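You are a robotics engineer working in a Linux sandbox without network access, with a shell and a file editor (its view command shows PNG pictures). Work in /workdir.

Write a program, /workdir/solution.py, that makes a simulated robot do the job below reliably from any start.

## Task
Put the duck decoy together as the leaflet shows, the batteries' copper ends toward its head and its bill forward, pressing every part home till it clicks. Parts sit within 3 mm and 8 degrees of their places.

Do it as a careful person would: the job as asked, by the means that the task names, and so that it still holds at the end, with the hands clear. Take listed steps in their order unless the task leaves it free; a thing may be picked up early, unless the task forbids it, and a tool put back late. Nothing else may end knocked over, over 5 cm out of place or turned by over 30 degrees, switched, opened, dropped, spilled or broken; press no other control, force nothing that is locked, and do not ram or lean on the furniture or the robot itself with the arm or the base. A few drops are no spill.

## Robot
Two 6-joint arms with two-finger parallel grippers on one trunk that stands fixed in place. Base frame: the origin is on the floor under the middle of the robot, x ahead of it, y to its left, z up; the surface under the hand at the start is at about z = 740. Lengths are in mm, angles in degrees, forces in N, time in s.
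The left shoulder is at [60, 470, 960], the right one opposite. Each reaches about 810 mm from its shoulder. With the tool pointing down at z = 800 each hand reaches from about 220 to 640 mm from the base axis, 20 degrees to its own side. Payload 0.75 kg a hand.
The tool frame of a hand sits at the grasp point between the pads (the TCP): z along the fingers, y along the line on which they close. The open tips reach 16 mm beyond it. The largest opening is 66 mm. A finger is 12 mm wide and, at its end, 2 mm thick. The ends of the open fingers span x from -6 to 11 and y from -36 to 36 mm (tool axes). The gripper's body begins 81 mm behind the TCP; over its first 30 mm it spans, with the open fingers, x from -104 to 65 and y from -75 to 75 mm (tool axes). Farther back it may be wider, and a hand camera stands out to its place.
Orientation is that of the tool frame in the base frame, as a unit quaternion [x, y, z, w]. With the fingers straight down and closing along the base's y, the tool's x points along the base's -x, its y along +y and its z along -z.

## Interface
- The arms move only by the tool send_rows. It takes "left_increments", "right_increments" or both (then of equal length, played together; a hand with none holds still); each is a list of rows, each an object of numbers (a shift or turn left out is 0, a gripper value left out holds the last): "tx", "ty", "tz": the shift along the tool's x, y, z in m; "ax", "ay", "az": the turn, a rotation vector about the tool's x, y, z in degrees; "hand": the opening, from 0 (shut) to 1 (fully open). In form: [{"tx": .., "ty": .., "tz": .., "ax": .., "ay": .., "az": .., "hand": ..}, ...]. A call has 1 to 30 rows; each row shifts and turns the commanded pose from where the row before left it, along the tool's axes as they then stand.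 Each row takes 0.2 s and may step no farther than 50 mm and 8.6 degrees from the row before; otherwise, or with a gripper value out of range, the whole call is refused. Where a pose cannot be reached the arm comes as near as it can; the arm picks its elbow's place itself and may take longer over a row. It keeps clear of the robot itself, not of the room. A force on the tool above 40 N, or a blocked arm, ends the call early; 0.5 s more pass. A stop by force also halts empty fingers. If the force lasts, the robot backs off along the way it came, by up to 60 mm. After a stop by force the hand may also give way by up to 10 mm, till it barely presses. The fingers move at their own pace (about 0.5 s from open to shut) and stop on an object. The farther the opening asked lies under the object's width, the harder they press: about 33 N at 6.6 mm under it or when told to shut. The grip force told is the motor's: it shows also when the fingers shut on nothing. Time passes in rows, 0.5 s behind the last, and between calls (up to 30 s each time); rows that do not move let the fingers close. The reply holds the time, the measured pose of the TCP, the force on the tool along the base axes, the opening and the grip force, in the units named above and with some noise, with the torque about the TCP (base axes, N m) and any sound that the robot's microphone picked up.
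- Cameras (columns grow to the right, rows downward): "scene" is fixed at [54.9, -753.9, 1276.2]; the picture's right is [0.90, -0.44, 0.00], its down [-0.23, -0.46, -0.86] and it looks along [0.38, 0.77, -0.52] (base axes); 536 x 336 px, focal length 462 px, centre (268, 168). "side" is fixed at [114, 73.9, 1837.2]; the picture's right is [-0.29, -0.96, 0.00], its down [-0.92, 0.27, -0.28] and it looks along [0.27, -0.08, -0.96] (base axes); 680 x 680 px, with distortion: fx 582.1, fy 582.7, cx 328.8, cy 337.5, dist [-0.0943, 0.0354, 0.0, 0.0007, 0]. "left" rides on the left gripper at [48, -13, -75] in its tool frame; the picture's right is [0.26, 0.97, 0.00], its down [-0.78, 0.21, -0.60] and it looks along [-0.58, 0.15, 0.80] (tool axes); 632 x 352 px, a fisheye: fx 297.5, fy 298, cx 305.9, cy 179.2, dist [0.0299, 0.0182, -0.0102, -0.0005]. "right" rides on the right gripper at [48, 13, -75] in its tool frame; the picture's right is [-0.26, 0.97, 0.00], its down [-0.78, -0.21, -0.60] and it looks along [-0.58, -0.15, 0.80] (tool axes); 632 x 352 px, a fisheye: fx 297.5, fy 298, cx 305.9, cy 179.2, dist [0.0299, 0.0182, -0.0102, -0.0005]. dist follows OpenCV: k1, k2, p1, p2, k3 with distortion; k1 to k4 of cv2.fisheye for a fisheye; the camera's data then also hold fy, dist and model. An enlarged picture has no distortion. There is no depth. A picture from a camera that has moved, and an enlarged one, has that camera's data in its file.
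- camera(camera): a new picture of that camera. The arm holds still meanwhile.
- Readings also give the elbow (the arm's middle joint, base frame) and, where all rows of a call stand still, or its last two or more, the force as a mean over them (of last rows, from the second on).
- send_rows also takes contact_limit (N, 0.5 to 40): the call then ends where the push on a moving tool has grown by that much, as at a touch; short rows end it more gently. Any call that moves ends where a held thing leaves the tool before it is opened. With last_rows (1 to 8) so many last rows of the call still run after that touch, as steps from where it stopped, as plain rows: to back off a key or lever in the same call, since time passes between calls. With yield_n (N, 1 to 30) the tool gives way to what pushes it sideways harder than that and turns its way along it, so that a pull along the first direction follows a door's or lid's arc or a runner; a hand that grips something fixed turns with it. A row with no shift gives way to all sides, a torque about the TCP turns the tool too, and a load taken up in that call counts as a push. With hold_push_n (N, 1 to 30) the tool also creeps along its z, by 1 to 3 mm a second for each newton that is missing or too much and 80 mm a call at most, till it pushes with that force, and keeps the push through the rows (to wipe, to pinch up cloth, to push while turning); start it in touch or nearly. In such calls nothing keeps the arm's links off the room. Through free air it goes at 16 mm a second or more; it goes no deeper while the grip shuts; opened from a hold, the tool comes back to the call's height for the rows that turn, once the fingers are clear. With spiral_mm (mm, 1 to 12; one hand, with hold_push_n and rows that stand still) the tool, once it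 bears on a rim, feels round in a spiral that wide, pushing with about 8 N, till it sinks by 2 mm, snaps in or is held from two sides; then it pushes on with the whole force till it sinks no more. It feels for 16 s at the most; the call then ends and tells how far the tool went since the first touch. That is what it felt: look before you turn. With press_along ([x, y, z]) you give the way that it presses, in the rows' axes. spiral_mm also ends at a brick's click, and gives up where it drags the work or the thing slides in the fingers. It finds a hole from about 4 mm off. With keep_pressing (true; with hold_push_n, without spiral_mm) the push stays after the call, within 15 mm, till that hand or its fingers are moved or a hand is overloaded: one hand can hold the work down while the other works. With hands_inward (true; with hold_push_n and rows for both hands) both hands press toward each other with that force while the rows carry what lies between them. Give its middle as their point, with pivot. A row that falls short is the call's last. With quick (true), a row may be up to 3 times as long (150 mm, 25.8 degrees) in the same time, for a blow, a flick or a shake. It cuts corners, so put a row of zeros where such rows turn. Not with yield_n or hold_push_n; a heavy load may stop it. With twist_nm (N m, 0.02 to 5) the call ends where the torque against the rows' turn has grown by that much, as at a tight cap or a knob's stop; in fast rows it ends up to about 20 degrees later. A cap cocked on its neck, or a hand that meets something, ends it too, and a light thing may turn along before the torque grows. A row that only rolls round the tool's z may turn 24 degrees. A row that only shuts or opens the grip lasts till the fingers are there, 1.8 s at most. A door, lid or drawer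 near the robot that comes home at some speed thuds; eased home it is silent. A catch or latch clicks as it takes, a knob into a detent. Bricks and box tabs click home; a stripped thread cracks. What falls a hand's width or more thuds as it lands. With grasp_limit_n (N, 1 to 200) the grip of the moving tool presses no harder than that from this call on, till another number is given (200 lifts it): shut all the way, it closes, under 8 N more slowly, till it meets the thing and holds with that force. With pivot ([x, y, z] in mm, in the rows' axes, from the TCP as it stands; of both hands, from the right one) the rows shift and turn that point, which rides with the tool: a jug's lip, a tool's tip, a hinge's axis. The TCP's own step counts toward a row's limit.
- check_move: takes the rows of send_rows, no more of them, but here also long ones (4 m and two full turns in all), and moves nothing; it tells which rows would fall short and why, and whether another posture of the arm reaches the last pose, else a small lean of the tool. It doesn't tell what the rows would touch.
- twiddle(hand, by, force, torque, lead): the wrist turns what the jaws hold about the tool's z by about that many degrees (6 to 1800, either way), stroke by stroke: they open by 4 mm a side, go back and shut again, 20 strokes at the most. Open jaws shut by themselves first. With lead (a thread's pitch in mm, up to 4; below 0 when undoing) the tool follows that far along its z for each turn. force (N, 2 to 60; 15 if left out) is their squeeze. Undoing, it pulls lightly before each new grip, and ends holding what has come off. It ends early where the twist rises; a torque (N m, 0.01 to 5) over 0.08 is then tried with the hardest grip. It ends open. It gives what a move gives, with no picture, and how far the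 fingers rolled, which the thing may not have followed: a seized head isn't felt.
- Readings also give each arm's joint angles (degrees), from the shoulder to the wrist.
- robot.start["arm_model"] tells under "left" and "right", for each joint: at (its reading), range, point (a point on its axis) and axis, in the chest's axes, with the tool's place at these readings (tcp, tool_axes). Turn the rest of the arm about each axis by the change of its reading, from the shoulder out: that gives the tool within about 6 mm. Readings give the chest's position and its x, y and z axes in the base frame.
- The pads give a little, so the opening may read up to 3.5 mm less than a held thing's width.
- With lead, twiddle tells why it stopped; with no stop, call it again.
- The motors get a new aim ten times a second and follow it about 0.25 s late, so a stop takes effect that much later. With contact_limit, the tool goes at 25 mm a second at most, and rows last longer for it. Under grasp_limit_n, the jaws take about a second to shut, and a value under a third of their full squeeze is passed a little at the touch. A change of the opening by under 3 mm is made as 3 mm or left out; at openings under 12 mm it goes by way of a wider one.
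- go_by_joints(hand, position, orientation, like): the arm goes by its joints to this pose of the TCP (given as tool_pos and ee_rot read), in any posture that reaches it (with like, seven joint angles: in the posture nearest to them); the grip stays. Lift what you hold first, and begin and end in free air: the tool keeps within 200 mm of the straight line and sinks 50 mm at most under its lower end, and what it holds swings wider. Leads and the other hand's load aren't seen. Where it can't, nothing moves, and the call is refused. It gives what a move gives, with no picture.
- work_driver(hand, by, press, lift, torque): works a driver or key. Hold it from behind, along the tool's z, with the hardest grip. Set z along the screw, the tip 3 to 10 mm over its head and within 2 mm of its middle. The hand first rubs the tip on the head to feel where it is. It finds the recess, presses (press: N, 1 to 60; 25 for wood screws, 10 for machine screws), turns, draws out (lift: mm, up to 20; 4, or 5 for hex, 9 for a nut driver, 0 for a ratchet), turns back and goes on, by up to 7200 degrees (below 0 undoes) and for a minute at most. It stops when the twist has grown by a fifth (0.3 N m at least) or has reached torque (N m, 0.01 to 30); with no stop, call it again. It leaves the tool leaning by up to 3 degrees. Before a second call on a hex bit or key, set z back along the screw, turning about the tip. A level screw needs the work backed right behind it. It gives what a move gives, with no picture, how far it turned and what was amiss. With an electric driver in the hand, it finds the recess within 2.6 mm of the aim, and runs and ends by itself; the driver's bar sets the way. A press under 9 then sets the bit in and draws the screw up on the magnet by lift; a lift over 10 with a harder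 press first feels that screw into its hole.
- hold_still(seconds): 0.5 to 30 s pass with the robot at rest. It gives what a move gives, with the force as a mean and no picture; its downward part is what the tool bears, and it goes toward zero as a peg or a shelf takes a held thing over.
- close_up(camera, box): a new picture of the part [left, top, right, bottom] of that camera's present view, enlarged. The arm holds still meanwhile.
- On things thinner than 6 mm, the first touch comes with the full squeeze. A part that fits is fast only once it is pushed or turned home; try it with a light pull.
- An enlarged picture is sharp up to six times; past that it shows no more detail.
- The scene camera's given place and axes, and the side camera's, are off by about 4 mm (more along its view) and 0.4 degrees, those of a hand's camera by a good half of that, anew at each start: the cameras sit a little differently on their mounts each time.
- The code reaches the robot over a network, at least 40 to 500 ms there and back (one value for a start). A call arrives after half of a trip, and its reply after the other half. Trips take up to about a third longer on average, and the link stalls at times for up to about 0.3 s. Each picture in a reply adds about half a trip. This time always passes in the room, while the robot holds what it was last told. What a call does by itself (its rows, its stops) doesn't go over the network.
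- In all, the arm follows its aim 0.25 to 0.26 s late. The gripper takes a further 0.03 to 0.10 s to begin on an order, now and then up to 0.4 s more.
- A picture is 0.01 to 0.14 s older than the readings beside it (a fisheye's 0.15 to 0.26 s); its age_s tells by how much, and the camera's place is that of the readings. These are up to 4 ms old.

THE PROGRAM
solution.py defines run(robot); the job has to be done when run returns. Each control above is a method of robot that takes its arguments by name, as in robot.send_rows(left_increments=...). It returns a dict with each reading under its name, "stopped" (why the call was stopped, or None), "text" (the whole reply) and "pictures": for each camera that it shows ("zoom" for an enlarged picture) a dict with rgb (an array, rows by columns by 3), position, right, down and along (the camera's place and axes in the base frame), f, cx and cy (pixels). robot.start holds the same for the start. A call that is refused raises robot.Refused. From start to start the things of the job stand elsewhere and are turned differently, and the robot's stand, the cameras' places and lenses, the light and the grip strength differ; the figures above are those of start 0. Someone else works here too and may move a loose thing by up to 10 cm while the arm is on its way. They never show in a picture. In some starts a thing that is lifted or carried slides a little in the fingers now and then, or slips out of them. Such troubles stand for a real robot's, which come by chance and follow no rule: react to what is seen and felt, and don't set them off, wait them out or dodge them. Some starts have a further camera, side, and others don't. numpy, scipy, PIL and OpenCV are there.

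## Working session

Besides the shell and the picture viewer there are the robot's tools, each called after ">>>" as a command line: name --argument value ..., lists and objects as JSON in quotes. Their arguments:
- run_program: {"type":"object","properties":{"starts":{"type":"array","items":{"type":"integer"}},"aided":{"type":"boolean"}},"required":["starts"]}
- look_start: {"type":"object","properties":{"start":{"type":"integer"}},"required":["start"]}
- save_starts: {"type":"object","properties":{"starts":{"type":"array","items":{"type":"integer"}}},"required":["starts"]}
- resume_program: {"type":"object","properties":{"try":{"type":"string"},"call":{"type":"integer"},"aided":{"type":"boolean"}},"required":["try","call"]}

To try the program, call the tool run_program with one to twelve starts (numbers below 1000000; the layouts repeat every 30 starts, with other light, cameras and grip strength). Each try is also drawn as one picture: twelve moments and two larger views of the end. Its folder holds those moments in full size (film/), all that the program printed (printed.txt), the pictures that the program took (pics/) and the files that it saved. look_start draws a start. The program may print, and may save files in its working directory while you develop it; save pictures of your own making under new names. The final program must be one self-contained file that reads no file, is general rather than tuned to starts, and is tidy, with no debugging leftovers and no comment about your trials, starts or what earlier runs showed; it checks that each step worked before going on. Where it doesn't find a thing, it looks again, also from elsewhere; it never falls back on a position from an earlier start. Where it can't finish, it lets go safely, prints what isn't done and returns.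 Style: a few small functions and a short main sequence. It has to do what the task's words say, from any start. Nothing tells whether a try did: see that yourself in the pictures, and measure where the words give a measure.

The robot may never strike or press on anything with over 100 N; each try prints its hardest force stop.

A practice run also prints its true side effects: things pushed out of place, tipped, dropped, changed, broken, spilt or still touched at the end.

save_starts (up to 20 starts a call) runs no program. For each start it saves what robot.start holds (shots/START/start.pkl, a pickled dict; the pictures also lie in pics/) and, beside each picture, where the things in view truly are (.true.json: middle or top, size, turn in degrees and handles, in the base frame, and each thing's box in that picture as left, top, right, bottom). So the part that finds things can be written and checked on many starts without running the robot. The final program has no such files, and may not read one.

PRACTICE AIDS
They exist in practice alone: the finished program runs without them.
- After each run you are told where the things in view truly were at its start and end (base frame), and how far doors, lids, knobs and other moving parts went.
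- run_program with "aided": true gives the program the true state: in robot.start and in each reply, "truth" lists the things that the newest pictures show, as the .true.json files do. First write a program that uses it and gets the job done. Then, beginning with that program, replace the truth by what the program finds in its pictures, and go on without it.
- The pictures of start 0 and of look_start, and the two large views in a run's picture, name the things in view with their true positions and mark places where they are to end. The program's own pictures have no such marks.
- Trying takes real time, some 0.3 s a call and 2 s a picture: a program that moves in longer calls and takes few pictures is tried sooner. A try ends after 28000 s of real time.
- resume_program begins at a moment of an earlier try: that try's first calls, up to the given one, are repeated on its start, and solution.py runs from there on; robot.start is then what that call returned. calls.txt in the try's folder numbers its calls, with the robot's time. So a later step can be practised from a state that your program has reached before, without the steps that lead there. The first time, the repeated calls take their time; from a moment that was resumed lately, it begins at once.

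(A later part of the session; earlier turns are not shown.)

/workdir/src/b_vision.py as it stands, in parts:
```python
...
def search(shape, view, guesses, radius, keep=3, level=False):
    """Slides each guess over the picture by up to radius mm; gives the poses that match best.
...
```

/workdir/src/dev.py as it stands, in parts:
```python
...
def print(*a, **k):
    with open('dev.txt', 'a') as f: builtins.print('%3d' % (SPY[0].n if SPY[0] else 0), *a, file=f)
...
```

>>> run_program --starts '[2,5,3,7,1,4]' --aided true

```text
start 2: the program ran to its end; ended at 492 s after 236 calls; force stops 0; side effects: decoy wing1 is still touched; picture: runs/035_start2/film.png
truly, at the start (base frame, mm): decoy battery middle [396.0, -138.0, 753.0], turned 115.0 degrees; decoy battery middle [279.0, 31.0, 753.0], turned -111.0 degrees; remote receiver middle [398.0, 250.0, 747.0], turned 11.0 degrees; battery hatch middle [643.0, 450.0, 752.0], turned 13.0 degrees; duck head middle [566.0, -150.0, 765.0], turned -95.0 degrees; decoy wing middle [316.0, 340.0, 759.0], turned 0.0 degrees; decoy wing middle [316.0, -150.0, 759.0], turned 180.0 degrees
truly, at the end (base frame, mm): decoy battery middle [396.0, -138.0, 753.0], turned 115.0 degrees; decoy battery middle [279.0, 31.0, 753.0], turned -111.0 degrees; remote receiver middle [398.0, 250.0, 747.0], turned 11.0 degrees; battery hatch middle [643.0, 450.0, 752.0], turned 13.0 degrees; duck head middle [566.0, -150.0, 765.0], turned -95.0 degrees; decoy wing middle [462.0, 312.0, 835.0], turned 1.0 degrees; decoy wing middle [316.0, -150.0, 759.0], turned 180.0 degrees; duck decoy leaflet middle [722.0, 109.0, 873.0], turned -91.0 degrees; brown fuse middle [323.0, -515.0, 762.0], turned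 0.0 degrees; yellow fuse middle [363.0, -515.0, 762.0], turned 0.0 degrees; green fuse middle [403.0, -515.0, 762.0], turned 0.0 degrees; orange fuse middle [443.0, -515.0, 762.0], turned 0.0 degrees; red fuse middle [483.0, -515.0, 762.0], turned 0.0 degrees; white fuse middle [523.0, -515.0, 762.0], turned 0.0 degrees; fuse block lid middle [550.0, -720.0, 767.0], turned -90.0 degrees; blue fuse middle [563.0, -515.0, 762.0], turned 0.0 degrees

start 5: the program ran to its end; ended at 738 s after 336 calls; force stops 0; side effects: decoy wing1 is still touched; picture: runs/035_start5/film.png
truly, at the start (base frame, mm): decoy battery middle [366.0, -272.0, 753.0], turned 149.0 degrees; decoy battery middle [543.0, -347.0, 757.0], turned 135.0 degrees; remote receiver middle [440.0, 57.0, 747.0], turned 54.0 degrees; battery hatch middle [517.0, 312.0, 752.0], turned 8.0 degrees; duck head middle [383.0, -407.0, 759.0], turned 102.0 degrees; decoy wing middle [266.0, 190.0, 759.0], turned 0.0 degrees; decoy wing middle [266.0, -300.0, 759.0], turned 180.0 degrees; green fuse middle [353.0, -665.0, 762.0], turned 0.0 degrees; orange fuse middle [393.0, -665.0, 762.0], turned 0.0 degrees; yellow fuse middle [313.0, -665.0, 762.0], turned 0.0 degrees; red fuse middle [433.0, -665.0, 762.0], turned 0.0 degrees; brown fuse middle [273.0, -665.0, 762.0], turned 0.0 degrees; white fuse middle [473.0, -665.0, 762.0], turned 0.0 degrees; duck decoy leaflet middle [671.0, -19.0, 873.0], turned -90.0 degrees
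truly, at the end (base frame, mm): decoy battery middle [366.0, -272.0, 753.0], turned 149.0 degrees; decoy battery middle [543.0, -347.0, 757.0], turned 135.0 degrees; remote receiver middle [440.0, 57.0, 747.0], turned 54.0 degrees; battery hatch middle [517.0, 312.0, 752.0], turned 8.0 degrees; duck head middle [383.0, -407.0, 759.0], turned 102.0 degrees; decoy wing middle [413.0, 164.0, 828.0], turned 0.0 degrees; decoy wing middle [266.0, -300.0, 759.0], turned 180.0 degrees; duck decoy leaflet middle [671.0, -19.0, 873.0], turned -90.0 degrees; brown fuse middle [273.0, -665.0, 762.0], turned 0.0 degrees; yellow fuse middle [313.0, -665.0, 762.0], turned 0.0 degrees; green fuse middle [353.0, -665.0, 762.0], turned 0.0 degrees; orange fuse middle [393.0, -665.0, 762.0], turned 0.0 degrees; red fuse middle [433.0, -665.0, 762.0], turned 0.0 degrees; white fuse middle [473.0, -665.0, 762.0], turned 0.0 degrees; blue fuse middle [513.0, -665.0, 762.0], turned 0.0 degrees

start 3: the program ran to its end; ended at 565 s after 256 calls; force stops 0; side effects: decoy wing1 is still touched; picture: runs/035_start3/film.png
truly, at the start (base frame, mm): decoy battery middle [492.0, -397.0, 753.0], turned 21.0 degrees; decoy battery middle [476.0, -280.0, 753.0], turned 156.0 degrees; remote receiver middle [489.0, 236.0, 747.0], turned -126.0 degrees; battery hatch middle [539.0, 55.0, 752.0], turned -109.0 degrees; duck head middle [427.0, -489.0, 759.0], turned -78.0 degrees; decoy wing middle [316.0, 140.0, 759.0], turned 0.0 degrees; decoy wing middle [316.0, -350.0, 759.0], turned 180.0 degrees; yellow fuse middle [363.0, -715.0, 762.0], turned 0.0 degrees; brown fuse middle [323.0, -715.0, 762.0], turned 0.0 degrees; green fuse middle [403.0, -715.0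, 762.0], turned 0.0 degrees; orange fuse middle [443.0, -715.0, 762.0], turned 0.0 degrees; red fuse middle [483.0, -715.0, 762.0], turned 0.0 degrees; white fuse middle [523.0, -715.0, 762.0], turned 0.0 degrees
truly, at the end (base frame, mm): decoy battery middle [492.0, -397.0, 753.0], turned 21.0 degrees; decoy battery middle [476.0, -280.0, 753.0], turned 156.0 degrees; remote receiver middle [489.0, 236.0, 747.0], turned -126.0 degrees; battery hatch middle [539.0, 55.0, 752.0], turned -109.0 degrees; duck head middle [427.0, -489.0, 759.0], turned -78.0 degrees; decoy wing middle [461.0, 113.0, 790.0], turned 0.0 degrees; decoy wing middle [316.0, -350.0, 759.0], turned 180.0 degrees; duck decoy leaflet middle [727.0, -105.0, 873.0], turned -90.0 degrees; brown fuse middle [323.0, -715.0, 762.0], turned 0.0 degrees; yellow fuse middle [363.0, -715.0, 762.0], turned 0.0 degrees; green fuse middle [403.0, -715.0, 762.0], turned 0.0 degrees; orange fuse middle [443.0, -715.0, 762.0], turned 0.0 degrees; red fuse middle [483.0, -715.0, 762.0], turned 0.0 degrees; white fuse middle [523.0, -715.0, 762.0], turned 0.0 degrees

start 7: the program ran to its end; ended at 719 s after 342 calls; force stops 0; side effects: decoy wing2 is still touched; picture: runs/035_start7/film.png
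truly, at the start (base frame, mm): decoy battery middle [352.0, -177.0, 753.0], turned 52.0 degrees; decoy battery middle [597.0, -403.0, 753.0], turned 68.0 degrees; remote receiver middle [397.0, 303.0, 747.0], turned -10.0 degrees; battery hatch middle [411.0, 168.0, 752.0], turned -33.0 degrees; duck head middle [377.0, -336.0, 759.0], turned 21.0 degrees; decoy wing middle [266.0, 240.0, 759.0], turned 0.0 degrees; decoy wing middle [266.0, -250.0, 759.0], turned -180.0 degrees; duck decoy leaflet middle [627.0, 78.0, 873.0], turned -84.0 degrees
truly, at the end (base frame, mm): decoy battery middle [352.0, -177.0, 753.0], turned 52.0 degrees; decoy battery middle [597.0, -403.0, 753.0], turned 68.0 degrees; remote receiver middle [397.0, 303.0, 747.0], turned -10.0 degrees; battery hatch middle [411.0, 168.0, 752.0], turned -33.0 degrees; duck head middle [377.0, -336.0, 759.0], turned 21.0 degrees; decoy wing middle [266.0, 240.0, 759.0], turned 0.0 degrees; decoy wing middle [417.0, -221.0, 831.0], turned 2.0 degrees; duck decoy leaflet middle [627.0, 78.0, 873.0], turned -84.0 degrees; scrap tray middle [373.0, 633.0, 755.0], turned -90.0 degrees

start 1: the program ran to its end; ended at 634 s after 262 calls; force stops 0; side effects: decoy wing1 is still touched; picture: runs/035_start1/film.png
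truly, at the start (base frame, mm): decoy battery middle [378.0, -117.0, 753.0], turned 44.0 degrees; decoy battery middle [670.0, -229.0, 753.0], turned -86.0 degrees; remote receiver middle [372.0, 288.0, 747.0], turned 45.0 degrees; battery hatch middle [512.0, 514.0, 752.0], turned -64.0 degrees; duck head middle [513.0, -221.0, 758.0], turned -58.0 degrees; decoy wing middle [266.0, 390.0, 759.0], turned 0.0 degrees; decoy wing middle [266.0, -100.0, 759.0], turned -180.0 degrees; duck decoy leaflet middle [662.0, 152.0, 873.0], turned -92.0 degrees; yellow fuse middle [313.0, -465.0, 762.0], turned 0.0 degrees; green fuse middle [353.0, -465.0, 762.0], turned 0.0 degrees; brown fuse middle [273.0, -465.0, 762.0], turned 0.0 degrees; orange fuse middle [393.0, -465.0, 762.0], turned 0.0 degrees; red fuse middle [433.0, -465.0, 762.0], turned 0.0 degrees
truly, at the end (base frame, mm): decoy battery middle [378.0, -117.0, 753.0], turned 44.0 degrees; decoy battery middle [670.0, -229.0, 753.0], turned -86.0 degrees; remote receiver middle [372.0, 288.0, 747.0], turned 45.0 degrees; battery hatch middle [512.0, 514.0, 752.0], turned -64.0 degrees; duck head middle [513.0, -221.0, 758.0], turned -58.0 degrees; decoy wing middle [409.0, 362.0, 831.0], turned 1.0 degrees; decoy wing middle [266.0, -100.0, 759.0], turned -180.0 degrees; duck decoy leaflet middle [662.0, 152.0, 873.0], turned -92.0 degrees; brown fuse middle [273.0, -465.0, 762.0], turned 0.0 degrees; yellow fuse middle [313.0, -465.0, 762.0], turned 0.0 degrees; green fuse middle [353.0, -465.0, 762.0], turned 0.0 degrees; orange fuse middle [393.0, -465.0, 762.0], turned 0.0 degrees; red fuse middle [433.0, -465.0, 762.0], turned 0.0 degrees; fuse block lid middle [500.0, -670.0, 767.0], turned -90.0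 degrees; white fuse middle [473.0, -465.0, 762.0], turned 0.0 degrees; blue fuse middle [513.0, -465.0, 762.0], turned 0.0 degrees

start 4: the program ran to its end; ended at 622 s after 307 calls; force stops 0; side effects: decoy wing2 is still touched; picture: runs/035_start4/film.png
truly, at the start (base frame, mm): decoy battery middle [404.0, -386.0, 753.0], turned -72.0 degrees; decoy battery middle [658.0, -395.0, 753.0], turned 173.0 degrees; remote receiver middle [459.0, 99.0, 747.0], turned -11.0 degrees; battery hatch middle [442.0, 298.0, 752.0], turned 59.0 degrees; duck head middle [506.0, -373.0, 756.0], turned 133.0 degrees; decoy wing middle [316.0, 190.0, 759.0], turned 0.0 degrees; decoy wing middle [316.0, -300.0, 759.0], turned 180.0 degrees; scrap tray middle [423.0, 583.0, 755.0], turned -90.0 degrees; brown fuse middle [323.0, -665.0, 762.0], turned 0.0 degrees; yellow fuse middle [363.0, -665.0, 762.0], turned 0.0 degrees; green fuse middle [403.0, -665.0, 762.0], turned 0.0 degrees; orange fuse middle [443.0, -665.0, 762.0], turned 0.0 degrees; chipped propeller middle [688.0, 515.0, 757.0], turned -90.0 degrees; red fuse middle [483.0, -665.0, 762.0], turned 0.0 degrees; white fuse middle [523.0, -665.0, 762.0], turned 0.0 degrees; blue fuse middle [563.0, -665.0, 762.0], turned 0.0 degrees
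truly, at the end (base frame, mm): decoy battery middle [404.0, -386.0, 753.0], turned -72.0 degrees; decoy battery middle [658.0, -395.0, 753.0], turned 173.0 degrees; remote receiver middle [459.0, 99.0, 747.0], turned -11.0 degrees; battery hatch middle [442.0, 298.0, 752.0], turned 59.0 degrees; duck head middle [506.0, -373.0, 756.0], turned 133.0 degrees; decoy wing middle [316.0, 190.0, 759.0], turned 0.0 degrees; decoy wing middle [462.0, -271.0, 832.0], turned 0.0 degrees; duck decoy leaflet middle [703.0, 9.0, 873.0], turned -85.0 degrees; scrap tray middle [423.0, 583.0, 755.0], turned -90.0 degrees
```

```bash
cd /workdir; cat > w/tw.py <<'E'
import sys,glob,re,numpy as np
D={2:(423,95),5:(373,-55),3:(423,-105),7:(373,-5),1:(373,145),4:(423,-55),0:(423,-5),6:(423,95)}
for f in sorted(glob.glob(f'/workdir/runs/{sys.argv[1]}_start*/dev.txt')):
    s=int(f.split('/')[3][9:]);dx,dy=D[s%30];out=''
    for l in open(f):
        l=l.strip()
        if ' TRIAL ' in l: w=l.split();side=int(w[4]);out=f'{s} {w[0]} {w[2]}{w[3][0]}{side:+d}'
        elif re.match(r'\d+ T ',l):
            g=np.array(re.search(r'tool \[([^\]]*)\]',l)[1].split(),float);m=re.search(r'\(\[([^\]]*)\], ([-\d.]+)',l)
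            out+=f' |{l.split()[2][:2]} {g[0]:.0f},{g[1]*side:.0f},{g[2]:.0f}'
            if m: c=np.array(m[1].split(','),float);out+=f' ({c[0]-dx-37:.0f},{(c[1]-dy)*side-182:.0f},{c[2]-824:.0f})'
        elif ' END ' in l: print(out,'CLICK' if 'True' in l else '')
        elif re.search('slid$|the wing|way',l): print('   ',l[:60])
E
python3 w/tw.py 035
```

```text
1 126 Al+1 |ab -0,21,-1 (-2,23,-3) |in 1,15,1 (-1,17,-1) |fe 2,0,2 (-2,3,-4) 
1 144 Bl+1 |ab 0,21,-1 (-1,20,1) |fe -0,11,2 (-3,9,22) |ce 0,11,1 (-2,9,20) |fe -0,6,-0 (-2,5,9) |ce 0,6,-1 (0,5,7) |fe 0,-0,-1 (0,0,0) CLICK
1 170 Al+1 |ab -0,20,0 (-3,20,0) |in 1,15,1 (-2,16,0) |fe 2,1,1 (0,2,-2) 
1 191 Bl+1 |ab 0,21,-0 (1,21,-4) |fe 1,1,1 (1,2,-5) 
1 205 Al+1 |ab -1,21,0 (-2,21,2) |in 1,14,-1 (-1,13,1) |fe 1,1,-2 (0,0,0) CLICK
1 223 Bl+1 |ab 0,21,-0 (-1,19,2) |fe 2,2,0 (0,1,0) 
1 239 Al+1 |ab 0,22,1 (-3,21,0) |in 0,16,-0 (-4,15,-1) |fe 1,2,-0 (-1,2,0) 
1 257 Bl+1 |ab -0,21,-1 (0,21,1) |fe 1,0,-1 (0,0,0) CLICK
2 105 Al+1 |ab -0,20,-0 (1,20,3) |in 3,18,-1 (4,18,4) |fe -1,2,-4 (-1,2,2) 
2 122 Bl+1 |ab -0,21,-0 (0,18,2) |fe 7,-11,16 (7,-14,17) 
2 141 Al+1 |ab 1,21,0 (2,21,4) |in 2,18,-0 (2,18,4) |fe -2,3,-3 (-5,3,4) 
2 161 Bl+1 |ab -1,22,0 (-1,22,1) |fe -1,0,-3 (-2,2,1) 
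2 175 Al+1 |ab 1,20,0 (-1,24,-2) |in 0,12,1 (-1,16,-2) |on 1,12,1 (0,16,-1) |on 1,12,1 (0,16,-1) 
2 194 Bl+1 |ab -0,20,0 (-2,24,-3) |fe 1,-2,2 (0,1,0) 
2 208 Al+1 |ab 1,20,-0 (1,22,0) |in -0,12,-1 (-2,13,0) |on -0,8,-0 (-1,9,0) |on -1,5,-1 (-1,6,0) 
2 229 Bl+1 |ab -0,21,-0 (-2,25,-3) |fe 0,-4,2 (0,0,0) CLICK
3 109 Al+1 |ab 0,22,-0 (1,23,0) |in 0,14,-1 (1,15,0) |fe 0,-2,-2 (0,0,0) CLICK
3 134 Bl+1 |ab 0,21,-0 (1,21,-7) |fe 3,-1,7 (2,1,0) 
3 152 Al+1 |ab 0,21,-1 (0,20,2) |in 0,15,-3 (1,15,1) |fe -0,1,-3 (0,1,0) 
3 171 Bl+1 |ab -0,24,-0 (-1,26,-2) |fe 1,8,-0 (1,9,-22) |ce 0,9,-0 (1,9,-22) |fe 0,-3,4 (0,0,0) CLICK
3 195 Al+1 |ab 1,22,0 (-3,22,4) |in 1,13,-0 (-3,13,3) |on 0,9,-1 (-3,10,3) |on 1,6,-1 (-3,7,3) 
3 219 Bl+1 |ab -0,22,0 (-2,25,0) |fe 1,-4,0 (0,0,0) CLICK
3 236 Al+1 |ab -1,21,0 (-1,24,-3) |in 2,15,-2 (1,18,-7) |fe -7,3,-9 (-10,3,-41) 
    256 slid
4 164 Ar-1 |ab -0,21,0 (1,22,2) |in 2,17,0 (3,18,3) |fe -1,0,-2 (0,1,1) 
4 183 Br-1 |ab -0,22,-0 (-2,22,-2) |fe -2,2,-1 (-4,3,-6) 
4 204 Ar-1 |ab -0,22,-1 (-3,23,-3) |in 1,13,-0 (-2,14,-2) |on 2,10,-0 (-2,10,-2) |on 2,6,-0 (-1,7,-2) 
4 225 Br-1 |ab -0,21,0 (0,20,2) |fe 0,0,-2 (0,0,0) CLICK
4 239 Ar-1 |ab -0,21,0 (0,22,-1) |in -0,14,0 (0,16,0) |fe -0,-1,1 (-1,1,-3) 
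4 257 Br-1 |ab -0,20,-0 (0,21,0) |fe -1,7,-1 (-1,8,-13) |ce -1,7,-1 (-1,8,-13) |fe -1,-2,1 (0,0,0) CLICK
4 278 Ar-1 |ab 0,21,-1 (2,21,1) |in -0,15,-2 (1,16,1) |fe -0,1,-2 (0,1,2) 
4 298 Br-1 |ab 0,22,-1 (1,22,0) |fe -1,8,-4 (-1,8,-14) |ce -2,8,-3 (0,8,-14) |fe -2,-1,-2 (0,0,0) CLICK
5 114 Al+1 |ab 0,21,1 (-2,23,1) |in 0,13,-0 (-2,16,0) |on 1,12,-0 (0,15,-4) |on 2,12,-1 (0,15,-6) 
5 139 Bl+1 |ab -0,22,-0 (-1,25,0) |fe 4,-21,23 (4,-21,-4) 
5 161 Al+1 |ab 0,21,1 (1,22,4) |in 2,17,-1 (3,18,4) |fe -2,-1,-2 (-2,2,1) 
5 222 Bl+1 |ab 1,22,-0 (4,22,0) |fe -2,0,-2 (0,1,0) 
5 242 Al+1 |ab -0,22,-0 (3,22,0) |in 2,17,-1 (5,18,-1) |fe -1,8,-1 (14,9,-9) |on -1,8,-1 (14,9,-9) |on -1,8,-1 (13,9,-9) 
5 262 Bl+1 |ab -1,21,0 (0,20,0) |fe -0,-1,-1 (0,0,0) CLICK
    279 slid
5 330 Bl+1 |ab 0,20,-0 (0,21,0) |fe -2,-0,-1 (0,1,0) 
7 169 Ar-1 |ab 0,21,0 (-2,20,0) |in 1,13,-1 (-1,12,0) |on 1,10,-1 (-1,9,0) |on 1,7,-1 (-1,6,0) 
7 191 Br-1 |ab 0,21,1 (-4,21,4) |fe 4,-0,-2 (0,0,0) CLICK
7 205 Ar-1 |ab -0,21,-1 (2,22,-6) |in 2,14,-0 (7,15,-9) |fe 2,9,-0 (14,9,-14) |on 2,9,-0 (14,9,-14) |on 2,8,-0 (14,9,-14) 
7 225 Br-1 |ab 0,21,0 (-1,22,-4) |fe 1,-1,0 (0,0,-1) CLICK
    239 slid
7 287 Br-1 |ab 1,21,0 (-1,21,1) |fe -2,12,3 (-14,13,11) |ce -1,7,2 (-17,8,12) |fe -0,2,1 (-8,4,5) 
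7 311 Ar-1 |ab 0,21,0 (1,22,-1) |in 1,11,-0 (2,12,-2) |on 1,7,-1 (2,9,-2) |on 1,3,-1 (2,4,-2) 
7 333 Br-1 |ab -0,20,-1 (8,21,-1) |fe 3,8,1 (17,8,-6) |ce 3,9,1 (17,8,-4) |fe 2,-0,1 (4,1,0) 
```

```bash
cd /workdir/src; wc -l *.py; cat i_handle.py
```

```text
  166 a_geometry.py
  151 b_vision.py
  109 c_models.py
  203 d_arm.py
   62 dev.py
  180 e_bench.py
   80 f_parts.py
  126 g_plan.py
  183 h_find.py
  303 i_handle.py
   55 j_main.py
    1 state.py
   25 x1.py
   10 x2.py
   13 x3.py
   14 x4.py
    7 x5.py
   14 x6.py
   55 x7.py
   73 xlib.py
 1830 total


# ---------------------------------------------------------------- taking and fitting the parts

def look_again(bench, arm, part, place):
    """The part's pose from where the hand is now, or None if it is not about at that place."""
    shape, other = part.shape, bench.other(arm)
    view = arm.look(carry(place.pose, shape.middle), shape.radius + 25, bench.things(part) + other.body(other.q, other.width))
    if other.held:
        match = best_fit(shape, [view], [place.pose] + search(shape, view, [place.pose], 6), [2] * 6, (12, 8, 4, 3))
    else:
        span = 10 if place.mouth else 2
        guesses = [nudge(place.pose, np.r_[0, 0, 0, place.out * 6 * k]) for k in range(-span, span + 1)]
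        guesses = [place.pose] + search(shape, view, guesses, 25, span, level=True)
        match = best_fit(shape, [view], guesses, np.r_[4, 4, 2, 3 + 3 * np.abs(place.out)])
    match = widen(shape, [view], place.pose, match)
    print('  look', part.name, gap(match.pose, place.pose), '%.2f' % match.share, match.count)  #dev
    return by_label(shape, [view], match.pose) if match.share > .55 else None


def swings(tool, grip):
    """The poses that a held part takes as it swings between the pads."""
    return [tool @ turn(y=angle) @ grip for angle in range(-48, 49, 8)]


def look_in_hand(arm, sure=False):
    """Finds how the part sits in the fingers, where it may have slid; gives the view."""
    part, grip = arm.held
    if arm.empty:
        raise Trouble(f"the {part.name} slipped out of the fingers")
    view = arm.look(arm.tool[:3, 3], 75)
    T, axes = by_label(part.shape, [view], arm.tool @ grip), arm.tool[:3, :3]
    grip = inv(arm.tool) @ T
    match = fit(part.shape, [view], T, [.3] * 6 if sure else [2, 1, 2, 3, 4, 3], (4, 3) if sure else (12, 8, 4, 3), axes)
    guesses = [T] + search(part.shape, view, swings(arm.tool, grip), 12)
    slid = best_fit(part.shape, [view], guesses, [4, 1, 4, 2, 6, 2], (12, 8, 4, 3), axes)
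    print('  in hand', gap(inv(arm.tool) @ match.pose, grip), '%.2f' % match.share, match.count, 'slid', slid.count and gap(inv(arm.tool) @ slid.pose, grip), '%.2f' % slid.share, slid.count)  #dev
    match = widen(part.shape, [view], T, better(match, slid))
    arm.held = part, inv(arm.tool) @ (match.pose if match.share > .55 else T)
    return view


def reach_for(bench, part, arm, grasp, place):
    """Brings the hand to the part by a last look at it, and gives the part's pose.

    Where the part is sure to be, in a hand or in its seat, the hand goes on even if the look does not make it out.
    """
    giver, q = bench.other(bench.use(arm)), arm.joints(place.pose @ grasp.tool)
    wider = [play for play in (12, 16)
             if bench.room(arm.points(q, grasp.width + play), part, besides=giver.body(giver.q, giver.width)) > 3]
    arm.grip(grasp.width and grasp.width + max([PLAY] + wider))
    bench.travel(arm, arm.joints(place.pose @ grasp.tool @ shift(z=-BACK)))
    seen = look_again(bench, arm, part, place)
    if seen is None and not giver.held and grasp.width:
        part.forget(place.pose)
        raise Trouble(f"the {part.name} is no longer where it was")
    seen = place.pose if seen is None else seen
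    part.place, T = part.place and place._replace(pose=seen), seen @ grasp.tool
    if np.any(apart(T, place.pose @ grasp.tool) > [8, 12]) or arm.spare(T) < 0:
        giver.held = giver.held and (part, inv(giver.tool) @ seen)
        raise Trouble(f"the {part.name} is not as it was seen before")
    arm.settle(T @ shift(z=-18), T[:3, 2], 1.5)
    arm.straight(T, 9)
    print('  at grasp', gap(arm.tool, T), arm.force)  #dev
    return seen


def back_off(arm):
    """Draws the hand back, at first gently; fingers that have got stuck are opened wider."""
    start = arm.tool
    for _ in range(3):
        arm.straight(start @ shift(z=-9), 9)
        print('     back', gap(inv(start) @ arm.tool, np.eye(4))[:3])  #dev
        if apart(arm.tool, start)[0] > 3:
            break
        arm.grip(arm.width + PLAY)
    arm.straight(start @ shift(z=-BACK))


def close_on(part, arm, grasp, seen):
    """Shuts the fingers on the part at this pose."""
    arm.grip(0)
    print('  width', arm.width, grasp.width, gap(arm.tool, seen @ grasp.tool), arm.force)  #dev
    if not max(grasp.width - 6, EMPTY) < arm.width < grasp.width + 5:
        arm.grip(grasp.width + PLAY)
        back_off(arm)
        if part.place and not part.place.mouth:
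            part.forget(seen)
        raise Trouble(f"the fingers missed the {part.name}")
    off = gap(inv(arm.tool) @ seen @ grasp.tool, np.eye(4)) * [1, 0, 1, 0, 1, 0]
    arm.held, arm.clicked, part.firm = (part, nudge(grasp.lean, off) @ inv(grasp.tool)), False, grasp.firm


def lift(arm):
    """Takes the held part out of its place."""
    part = arm.held[0]
    if part.place:
        place, part.place = part.place, None
        arm.straight(shift(*place.out * place.clear) @ arm.tool if place.clear else arm.tool @ shift(z=-BACK))


def let_go(arm):
    arm.held = None
    before = arm.tool  #dev
    arm.grip(arm.width + PLAY + 1)
    print('     opened', gap(arm.tool, before)[:3])  #dev
    back_off(arm)


def take(bench, part, arm, grasp, place):
    """Takes the part up from where it lies."""
    close_on(part, arm, grasp, reach_for(bench, part, arm, grasp, place))
    lift(arm)
    look_in_hand(arm)


def hand_over(bench, part, arm, grasp, place):
    """Takes the part out of the other hand."""
    giver = bench.use(bench.other(arm))
    bench.travel(giver, giver.joints(place.pose @ inv(giver.held[1])))
    look_in_hand(giver)
    place = Place(giver.tool @ giver.held[1])
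    if between_hands(hold_of(giver), grasp) < 1 or arm.spare(place.pose @ grasp.tool @ shift(z=-BACK)) < 0:
        raise Trouble(f"the {part.name} has slid in the fingers")
    close_on(part, arm, grasp, reach_for(bench, part, arm, grasp, place))
    let_go(giver)
    bench.refresh()
    look_in_hand(arm)


def take_aim(bench, arm, place):
    """Finds how the held part stands over its seat, if possible in two views that show the duck with it."""
    part, own = arm.held[0], look_in_hand(arm, True)
    shape, tool, hand = part.shape, arm.tool, arm.body(arm.q, arm.width)
    target, tied, loose = place.pose[:3, 3] + place.out * place.clear / 2, [], []
    (tied if tie(bench, own, arm.load()) else loose).append(own)
    for toward in np.array([(0, arm.side, 0), (-1, 0, 0), (1, 0, 0)]):
        view = len(tied) < 2 and (bench.view_of(target, 85, (170, 250), toward=toward)
                                  or bench.view_of(target, 85, (250, 420), toward=toward))
        if view:
            (tied if tie(bench, view, hand + arm.load()) else loose).insert(0, view)
            view.covers += hand
    views, T = sorted((tied + loose)[:2], key=lambda view: view is own), own.tool @ arm.held[1]
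    near = best_fit(shape, views, [T] + search(shape, views[0], [T], 8), [2, 2, 2, 3, 3, 3], (12, 8, 4, 3))
    swung = best_fit(shape, views, search(shape, views[0], swings(own.tool, arm.held[1]), 12), [4] * 6, (12, 8, 4, 3))
    match = widen(shape, views, T, better(near, swung))
    print('  second', gap(match.pose, T), len(views), '%.2f' % match.share, match.count)  #dev
    arm.held = part, inv(tool) @ (match.pose if match.share > .5 else T)
    bench.use(arm)


def press(arm, grip, place, limit):
    """Pushes a part into its seat harder and harder till it clicks, and then eases off."""
    start = pose(place.pose[:3, :3], (arm.tool @ grip)[:3, 3])

    def push(force):
        T = shift(*place.out * (gap(arm.tool @ grip, start)[:3] @ place.out)) @ start
        stopped = arm.lean(T @ inv(grip), T[:3, 3], -force * place.out)
        print('    press', force, gap(arm.tool @ grip, place.pose), 'F', arm.force, arm.width, arm.clicked)  #dev
        return stopped

    for force in range(8, limit + 1, 6):
        if push(force):
            return
        if arm.clicked or gap(arm.tool @ grip, place.pose)[:3] @ place.out < -7:
            break
    push(0.)


def poking(bench, part):
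    """The best step for pressing the part home with the shut fingers."""
    steps = [step_at(bench, part, *hand, part.place) for hand in product(bench.arms, part.pokes)]
    return min((step for step in steps if step.arm), key=lambda step: step.cost + step.grasp.risk, default=NO_STEP)


def poke(bench, part, arm, grasp, place):
    """Presses a part that lies in its seat home with the shut fingers."""
    print(' poke', arm.name, (place.pose @ grasp.tool)[:3, 2])  #dev
    arm.clicked = False
    seen = reach_for(bench, part, arm, grasp, place)
    if not arm.clicked:
        press(arm, inv(arm.tool) @ seen, place._replace(pose=seen), 50)
    part.home |= arm.clicked
    back_off(arm)


def insert(bench, part, arm, grasp, place):
    """Puts the held part into its seat and presses it home."""
    def tool(height):
        return shift(*place.out * height) @ place.pose @ inv(arm.held[1])

    def within(height):
        way = (arm.tool @ arm.held[1] - place.pose)[:3, 3]
        return arm.clicked or way @ place.out < height and np.linalg.norm(np.cross(way, place.out)) < 6

    bench.travel(bench.use(arm), arm.joints(tool(place.clear)))
    take_aim(bench, arm, place)
    if arm.spare(tool(0)) < 0 or bench.room(arm.points(arm.joints(tool(0)), arm.width)) < -1.5:
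        raise Trouble(f"the {part.name} has slid in the fingers")
    arm.settle(tool(place.mouth + 4), place.out, 1.)
    print('  above', gap(arm.tool, tool(place.mouth + 4)), 'F', arm.force)  #dev
    part.place, inside = place, place.mouth - 3.5
    for depth in np.linspace(place.mouth - 6, -2.5, place.mouth // 6 + 1):
        arm.straight(tool(depth), 5)
        print('  in %.0f' % depth, gap(arm.tool, tool(depth)), 'F', arm.force, arm.width, arm.clicked)  #dev
        if arm.clicked or not within(inside):
            break
    for _ in range(2):
        if within(place.mouth + 3) and not within(inside) and part.shape is not BATTERY:  # a battery would tip
            arm.feel(-place.out, 8)
            print('  felt', gap(arm.tool, tool(0)), 'F', arm.force, arm.width, arm.clicked)  #dev
    if within(inside) and not arm.clicked:
        press(arm, arm.held[1], place, 20 if poking(bench, part).arm else 44)
    if not (arm.clicked or part.pokes and within(min(inside, 9))):
        raise Trouble(f"the {part.name} caught on its way in")
    leave(bench, part, arm)


def leave(bench, part, arm):
    """Lets go of a part in its seat; if it has not clicked yet, presses it from above."""
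    part.place, part.home = part.place._replace(pose=arm.tool @ arm.held[1]), arm.clicked
    let_go(arm)
    part.home = arm.clicked
    step = NO_STEP if part.home else poking(bench, part)
    if step.arm:
        poke(bench, part, *step[1:])
    if not part.home:
        raise Trouble(f"the {part.name} has not clicked")


def secure(bench):
    """If a fitted part has been heard coming loose, presses them all once more till it clicks again."""
    fitted = [part for part in bench.parts if part.home]
    for part in fitted:
        if sum(arm.clicks for arm in bench.arms) < len(fitted) and part.pokes:
            step = poking(bench, part)
            print('SECURE', part.name)  #dev
            if step.arm:
                poke(bench, part, *step[1:])


def set_down(bench, arm):
    """Lays what the hand holds on a free part of the table."""
    part, grip = arm.held
    skin = carry(grip, part.shape.skin())
    for x, y, yaw, heading, slant in bench.random.uniform([-130, -380, 0, 0, 0], [90, 380, 360, 360, 90], (3000, 5)):
        T = bench.duck @ shift(x, y) @ turn(z=heading) @ turn(y=180 - slant) @ turn(z=yaw)
        T = shift(z=bench.table + 2 - carry(T, skin)[:, 2].min()) @ T
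        above = shift(z=BACK) @ T
        if (arm.spare(np.array([T, above, T @ shift(z=-BACK)])).min() > 5 and carry(T @ grip, part.shape.middle)[2] < bench.table + 26
                and bench.room(np.r_[carry(shift(z=15) @ T, skin), arm.points(arm.joints(T), arm.width + PLAY) + 13 * UP]) > 14):
            bench.travel(bench.use(arm), arm.joints(above))
            arm.straight(T, 9)
            break
    lose(arm)


def lose(arm):
    """Opens the hand; where its part lies then has to be seen."""
    arm.held[0].forget(arm.tool)
    let_go(arm)


def recover(bench, part):
    """Gets the hands free after a step that went wrong."""
    bench.refresh()
    for arm in bench.arms:
        if arm.held and arm.empty:
            lose(arm)
        elif arm.held and arm.clicked:
            leave(bench, part, arm)
        elif arm.held:
            lift(arm)
        elif bench.clearance(arm, arm.q) < 8:
            back_off(arm)


def advance(bench, part):
    """Does the next step on the part's way to its seat."""
    holder = next((arm for arm in bench.arms if arm.held), None)
    if not (holder or part.place or find_again(bench, part)):
        raise GiveUp(f"the {part.name} is not in sight")
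    steps = plan(bench, part) or plan(bench, part, 1) or part.misses and plan(bench, part, 3)
    if steps:
        print(part.name, '%.0f' % bench.cost, 'held' * bool(holder), ' '.join('%s%d%s' % (s.arm.name[0].upper(), s.grasp.width, np.round(s.place.pose @ s.grasp.tool, 1)[:3, 2]) for s in steps), steps[0].place.pose[:3, 3])  #dev
        action = insert if len(steps) == 1 else hand_over if holder else take
        action(bench, part, *steps[0][1:])
    elif holder:
        set_down(bench, holder)
    else:
        part.forget(part.place.pose)
        raise Trouble(f"no hand can take the {part.name} from where it seems to lie")


def install(bench, part):
    save_state(bench, 's%d' % bench.parts.index(part))  #dev
    for _ in range(24):
        attempt(bench, recover, bench, part)
        if part.home:
            look_again(bench, next(arm for arm in bench.arms if arm.q[0] > -25), part, seat_of(bench, part))  #dev
            return
        part.misses += not attempt(bench, advance, bench, part)
    raise GiveUp(f"the {part.name} does not go home")
```

```bash
cd /workdir/src; cat j_main.py d_arm.py
```

```text
# ---------------------------------------------------------------- the job

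def attempt(bench, step, *args, tries=1):
    """Runs a step till it gets through without trouble; tells whether it did."""
    for _ in range(tries):
        try:
            step(*args)
            return True
        except (Trouble, bench.robot.Refused) as trouble:
            print(trouble)
    return False


def get_bearings(bench):
    """Finds the duck, learns the arms' errors on it, and finds the leaflet and the parts."""
    if not attempt(bench, bench.find_duck, tries=3):
        raise GiveUp("the duck's body is not found")
    for arm in bench.arms:
        if not attempt(bench, bench.learn_arm, arm, tries=3):
            raise GiveUp(f"the {arm.name} arm cannot be calibrated")
    print('duck', gap(bench.duck, np.eye(4)), bench.misfit.max(), bench.arms[0].error, bench.arms[1].error)  #dev
    attempt(bench, find_leaflet, bench, tries=3)
    attempt(bench, survey, bench, bench.parts, tries=3)
    show(bench)  #dev


def clear_hands(bench):
    for arm in bench.arms:
        if arm.held:
            lift(arm)
            set_down(bench, arm)
    for arm in bench.arms:
        bench.park(arm)


def all_parts():
    """In the leaflet's order."""
    return [battery(41.4, .08), battery(-11.5), receiver(), hatch(), head(), wing(1), wing(-1)]


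def run(robot):
    bench = Bench(robot, all_parts())
    BENCH[:] = [bench]  #dev
    try:
        get_bearings(bench)
        for part in bench.parts:
            install(bench, part)
            attempt(bench, secure, bench, tries=3)
    except GiveUp as reason:
        print(reason)
    attempt(bench, clear_hands, bench, tries=3)
    missing = [part.name for part in bench.parts if not part.home]
    print("Not fitted: " + ", ".join(missing) if missing else "The decoy is put together.")


# ---------------------------------------------------------------- the arms

LOWEST, HIGHEST = np.array([-120, -90, 14, -172, 12, -172]), np.array([130, 69, 160, 172, 123, 172])
UPPER_ARM, LOWER_ARM, HAND = np.array([59.55, 0, 300]), 300., 199.75
SWING = np.array([6, 4, 6, 10, 10, 10])  # what the joints can follow in one row
STRIDE = np.array([2, 2, 2, 4, 4, 6])  # between the postures at which a way is checked
FINE = np.array([.05, .05, .07, .12, .12, .3])  # the least move that is worth making
STIFFNESS = np.array([4, 6, 5, 1.6, 2.2, 1.6])  # N m a degree
WIDEST, EMPTY, PACE = 66., 1., 15  # the jaws open, and shut on nothing; mm a row in free air near things


def about_y(angle):
    c, s = np.cos(np.radians(angle)), np.sin(np.radians(angle))
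    return np.array([[c, 0, s], [0, 1, 0], [-s, 0, c]])


def about_z(angle):
    c, s = np.cos(np.radians(angle)), np.sin(np.radians(angle))
    return np.array([[c, -s, 0], [s, c, 0], [0, 0, 1]])


class Arm:
    """One arm. Its joint angles q are the true ones: the readings plus the errors found by calibration."""

    def __init__(self, robot, name):
        self.robot, self.name, self.side = robot, name, 1 if name == "right" else -1
        self.shoulder = np.array([60, -470 * self.side, 960.])
        self.error = np.zeros(12)  # of the six joints, then the nudge of the camera on its mount
        self.trim = np.zeros((2, 6))  # what the commands lack for joints that move down, and up
        self.held = None  # a part and its pose in the tool frame
        self.clicked, self.clicks = False, 0  # the last sound of a part, and the parts heard going home less those coming out
        self.note(robot.hold_still(seconds=1.5))
        self.aim, self.lens = self.read, robot.camera(camera=name)["pictures"][name]
        self.mount = inv(self.forward(self.read)) @ camera_pose(self.lens)

    q = property(lambda self: self.read + self.error[:6])
    tool = property(lambda self: self.forward(self.q))

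    def links(self, q):
        """The poses of the forearm, at the elbow, and of the tool."""
        R = about_z(self.side * q[0]) @ about_y(q[1])
        forearm = pose(R @ about_y(q[2]), self.shoulder + R @ UPPER_ARM)
        R = forearm[:3, :3] @ about_z(self.side * q[3]) @ about_y(q[4]) @ about_z(self.side * q[5])
        return forearm, pose(R, forearm[:3, 3] + LOWER_ARM * forearm[:3, 2] + HAND * R[:, 2])

    def forward(self, q):
        return self.links(q)[1]

    def sight_line(self, read, error):
        """True poses of the tool and the camera at these joint readings, given the arm's errors."""
        tool = self.forward(read + error[:6])
        return tool, tool @ nudge(self.mount, error[6:])

    def body(self, q, width):
        """Shapes and poses of the forearm and the hand."""
        return list(zip((FOREARM, hand_shape(round(width))), self.links(q)))

    def load(self):
        """The same for what the hand holds, if anything."""
        return [(self.held[0].shape, self.tool @ self.held[1])] if self.held else []

    def points(self, q, width):
        forearm, tool = self.links(q)
        return np.r_[carry(forearm, FOREARM.skin(22.)), carry(tool, hand_points(round(width)))]

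    def joints(self, T):
        """The joint angles for a tool pose, or for an array of them."""
        x, y, z = np.moveaxis(T[..., :3, 3] - HAND * T[..., :3, 2] - self.shoulder, -1, 0)
        upper, kink = np.linalg.norm(UPPER_ARM), np.arctan2(UPPER_ARM[0], UPPER_ARM[2])
        bend = np.arccos(np.clip((x * x + y * y + z * z - upper ** 2 - LOWER_ARM ** 2) / (2 * upper * LOWER_ARM), -1, 1))
        pan = np.arctan2(y, x)
        lean = np.arctan2(np.hypot(x, y), z) - np.arctan2(np.sin(bend), upper / LOWER_ARM + np.cos(bend))
        x, y, z = np.moveaxis(T[..., :3, :3], (-2, -1), (0, 1))
        x, y = np.cos(pan) * x + np.sin(pan) * y, np.cos(pan) * y - np.sin(pan) * x
        x, z = np.cos(lean + bend) * x - np.sin(lean + bend) * z, np.cos(lean + bend) * z + np.sin(lean + bend) * x
        wrist = np.arctan2(y[2], x[2]), np.arccos(np.clip(z[2], -1, 1)), np.arctan2(z[1], -z[0])
        q = np.degrees(np.stack([pan, lean - kink, bend + kink, *wrist], axis=-1))
        return q * [self.side, 1, 1, self.side, 1, self.side]

    def spare(self, T):
        """How far the joints are from their limits at a tool pose; below 0 it is out of reach."""
        q = self.joints(T) - self.error[:6]
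        return np.minimum((q - LOWEST) / [1, 1, 2.5, 1, 1, 1], HIGHEST - q).min(-1)

    def note(self, reply):
        def reading(what):
            return reply[f"{self.name}_{what}"]
        self.read = self.joints(pose(Rotation.from_quat(reading("ee_rot")).as_matrix(), reading("tool_pos")))
        self.width, self.force, self.angles = reading("grip_width"), np.array(reading("force")), reading("joint angles")
        self.empty = self.width < EMPTY or reading("grip_force") < 5

    def play(self, rows, **how):
        """Plays rows and listens for a part going home or coming out; gives the reason if they were stopped."""
        reply = self.robot.send_rows(**{self.name + "_increments": rows}, **how)
        self.note(reply)
        for sound in re.findall("snap|click|pop", str(reply.get("heard"))):
            self.clicked = sound != "pop"
            self.clicks += 1 if self.clicked else -1
        if reply["stopped"] or how:
            self.aim = self.read
        return reply["stopped"]

    def send(self, rows):
        for k in range(0, len(rows), 30):
            stopped = self.play(rows[k:k + 30])
            if stopped:
                raise Trouble(f"the {self.name} arm was stopped: {stopped}")

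    def feel(self, way, force):
        """Presses along a way, feels round for the hole, and pushes on into it with this force."""
        self.play([{}] * 3, hold_push_n=force, spiral_mm=4, press_along=(way @ self.forward(self.read)[:3, :3]).tolist())

    def anchor(self):
        """Sets the robot's commanded pose, which stops and pressing have shifted, to the one reckoned here."""
        T = self.forward(self.aim)
        if self.spare(self.forward(self.aim + self.error[:6])) > 0:
            with suppress(self.robot.Refused):
                self.note(self.robot.go_by_joints(hand=self.name, position=T[:3, 3].tolist(), like=self.angles,
                                                  orientation=Rotation.from_matrix(T[:3, :3]).as_quat().tolist()))

    def rows(self, aim, step):
        """The rows that take the commanded joint angles to these. They are rounded as the robot would round them."""
        n, excess = int(np.max(np.abs(aim - self.aim) / SWING)) + 1, 2
        while excess > 1:
            poses = [self.forward(q) for q in np.linspace(self.aim, aim, n + 1)]
            excess = np.max(np.array([apart(A, B) for A, B in zip(poses, poses[1:])]) / [step, min(8, step / 4)])
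            n = max(n + 1, int(n * excess))
        rows, at = [], poses[0]
        for T in poses[1:]:
            move = gap(inv(at) @ T, np.eye(4))
            move = np.r_[move[:3].round(1), move[3:].round(2)]
            rows.append(dict(zip(("tx", "ty", "tz", "ax", "ay", "az"), np.r_[move[:3] / 1000, move[3:]].tolist())))
            at = at @ nudge(np.eye(4), move)
        self.aim = self.joints(at)
        return rows

    def command(self, q, way):
        """The command that holds the joints at q, ahead of their sag and of the friction of those that move a way."""
        elbow, wrist = carry(self.links(q)[0], [(0, 0, 0), (0, 0, LOWER_ARM)]) - self.shoulder
        load = (np.hypot(*elbow[:2]) * .6 + np.hypot(*wrist[:2])) / 72
        sag, friction = np.array([[0, .2 + .16 * load, .25, 0, 0, 0], [.15, .2 + .12 * load, .38, .15, .2, .15]])
        return q - self.error[:6] - sag + way * friction + (self.trim[0] * (1 - way) + self.trim[1] * (1 + way)) / 2

    def move(self, path, step):
        """Moves through these joint angles; at the pace for free air it learns from what it misses."""
        rows, last, way = [], self.q, np.zeros(6)
        for q in path:
            moving = np.abs(q - last) > FINE
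            turned, way = np.any(moving & (np.sign(q - last) != way)), np.where(moving, np.sign(q - last), way)
            rows += self.rows(self.command(last, way * .9), 30) if turned and step < 20 else []
            rows += self.rows(self.command(q, way), step)
            last = np.where(moving, q, last)
        self.send(rows + [{}])
        if step == PACE:
            self.trim = np.clip(self.trim + .6 * np.clip(path[-1] - self.q, -.4, .4) * [way < 0, way > 0], -.6, .6)

    def line(self, T):
        """Joint angles along the straight way to T; what the hand holds turns about its own origin."""
        grip = self.held[1] if self.held else np.eye(4)
        start, way = self.tool @ grip, gap(T @ grip, self.tool @ grip)
        n = int(np.max(apart(T, self.tool) / [10, 4])) + 1
        poses = np.array([nudge(start, way * k / n) @ inv(grip) for k in range(n + 1)])
        if self.spare(poses[1:]).min() < -4 or np.abs(np.diff(self.joints(poses), axis=0)).max() > 25:
            raise Trouble(f"the {self.name} arm cannot go straight on from here")
        return np.clip(self.joints(poses[1:]), LOWEST - 1 + self.error[:6], HIGHEST + 1 + self.error[:6])

    def straight(self, T, step=PACE):
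        self.move(self.line(T), step)

    def settle(self, T, along, tolerance):
        """Goes straight to T through free air, and works off what friction has left; along one way it matters less."""
        for count in range(5):
            self.straight(T)
            miss = gap(self.tool, T)
            print('     settle', miss[:3], self.trim[:, :3].round(2).tolist())  #dev
            if np.linalg.norm(np.r_[miss[:3] - .7 * along * (along @ miss[:3]), miss[3:] / 2]) < tolerance:
                return
            if count and np.linalg.norm(miss[:3]) > 8:
                raise Trouble(f"something is in the {self.name} hand's way")

    def lean(self, T, point, force):
        """Pushes on a point with this force, by leading the soft joints' command past the pose T."""
        q, at = self.joints(T), carry(inv(T), point)
        slopes = [(carry(self.forward(q + d / 100), at) - point) * 100 for d in np.eye(6)]
        way = np.clip((self.joints(shift(*unit(force) * 2) @ T) - q) / FINE, -1, 1)
        return self.play(self.rows(self.command(q, way) + np.degrees(slopes @ force) / 1000 / STIFFNESS, 8) + [{}])

    def grip(self, width):
        self.send([{"hand": min(width / WIDEST, 1.)}, {}])

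    def look(self, point, radius, covers=()):
        """A view of the ball round a point."""
        X = carry(inv(self.tool @ self.mount), point)
        off = np.arctan2(np.hypot(*X[:2]), X[2])
        centre = unit(X[:2]) * off * (1 + .04 * off ** 2) * self.lens["f"] + [self.lens["cx"], self.lens["cy"]]
        size, half = self.lens["rgb"].shape[1::-1], np.arctan(radius / np.linalg.norm(X)) * self.lens["f"]
        centre = np.clip(centre, 0, size)
        corners = np.clip([centre - half, centre + half], 0, size).astype(int)
        picture = self.robot.close_up(camera=self.name, box=corners.ravel().tolist())["pictures"]["zoom"]
        self.read = self.joints(camera_pose(picture) @ inv(self.mount))
        return View(picture, self, covers)
```

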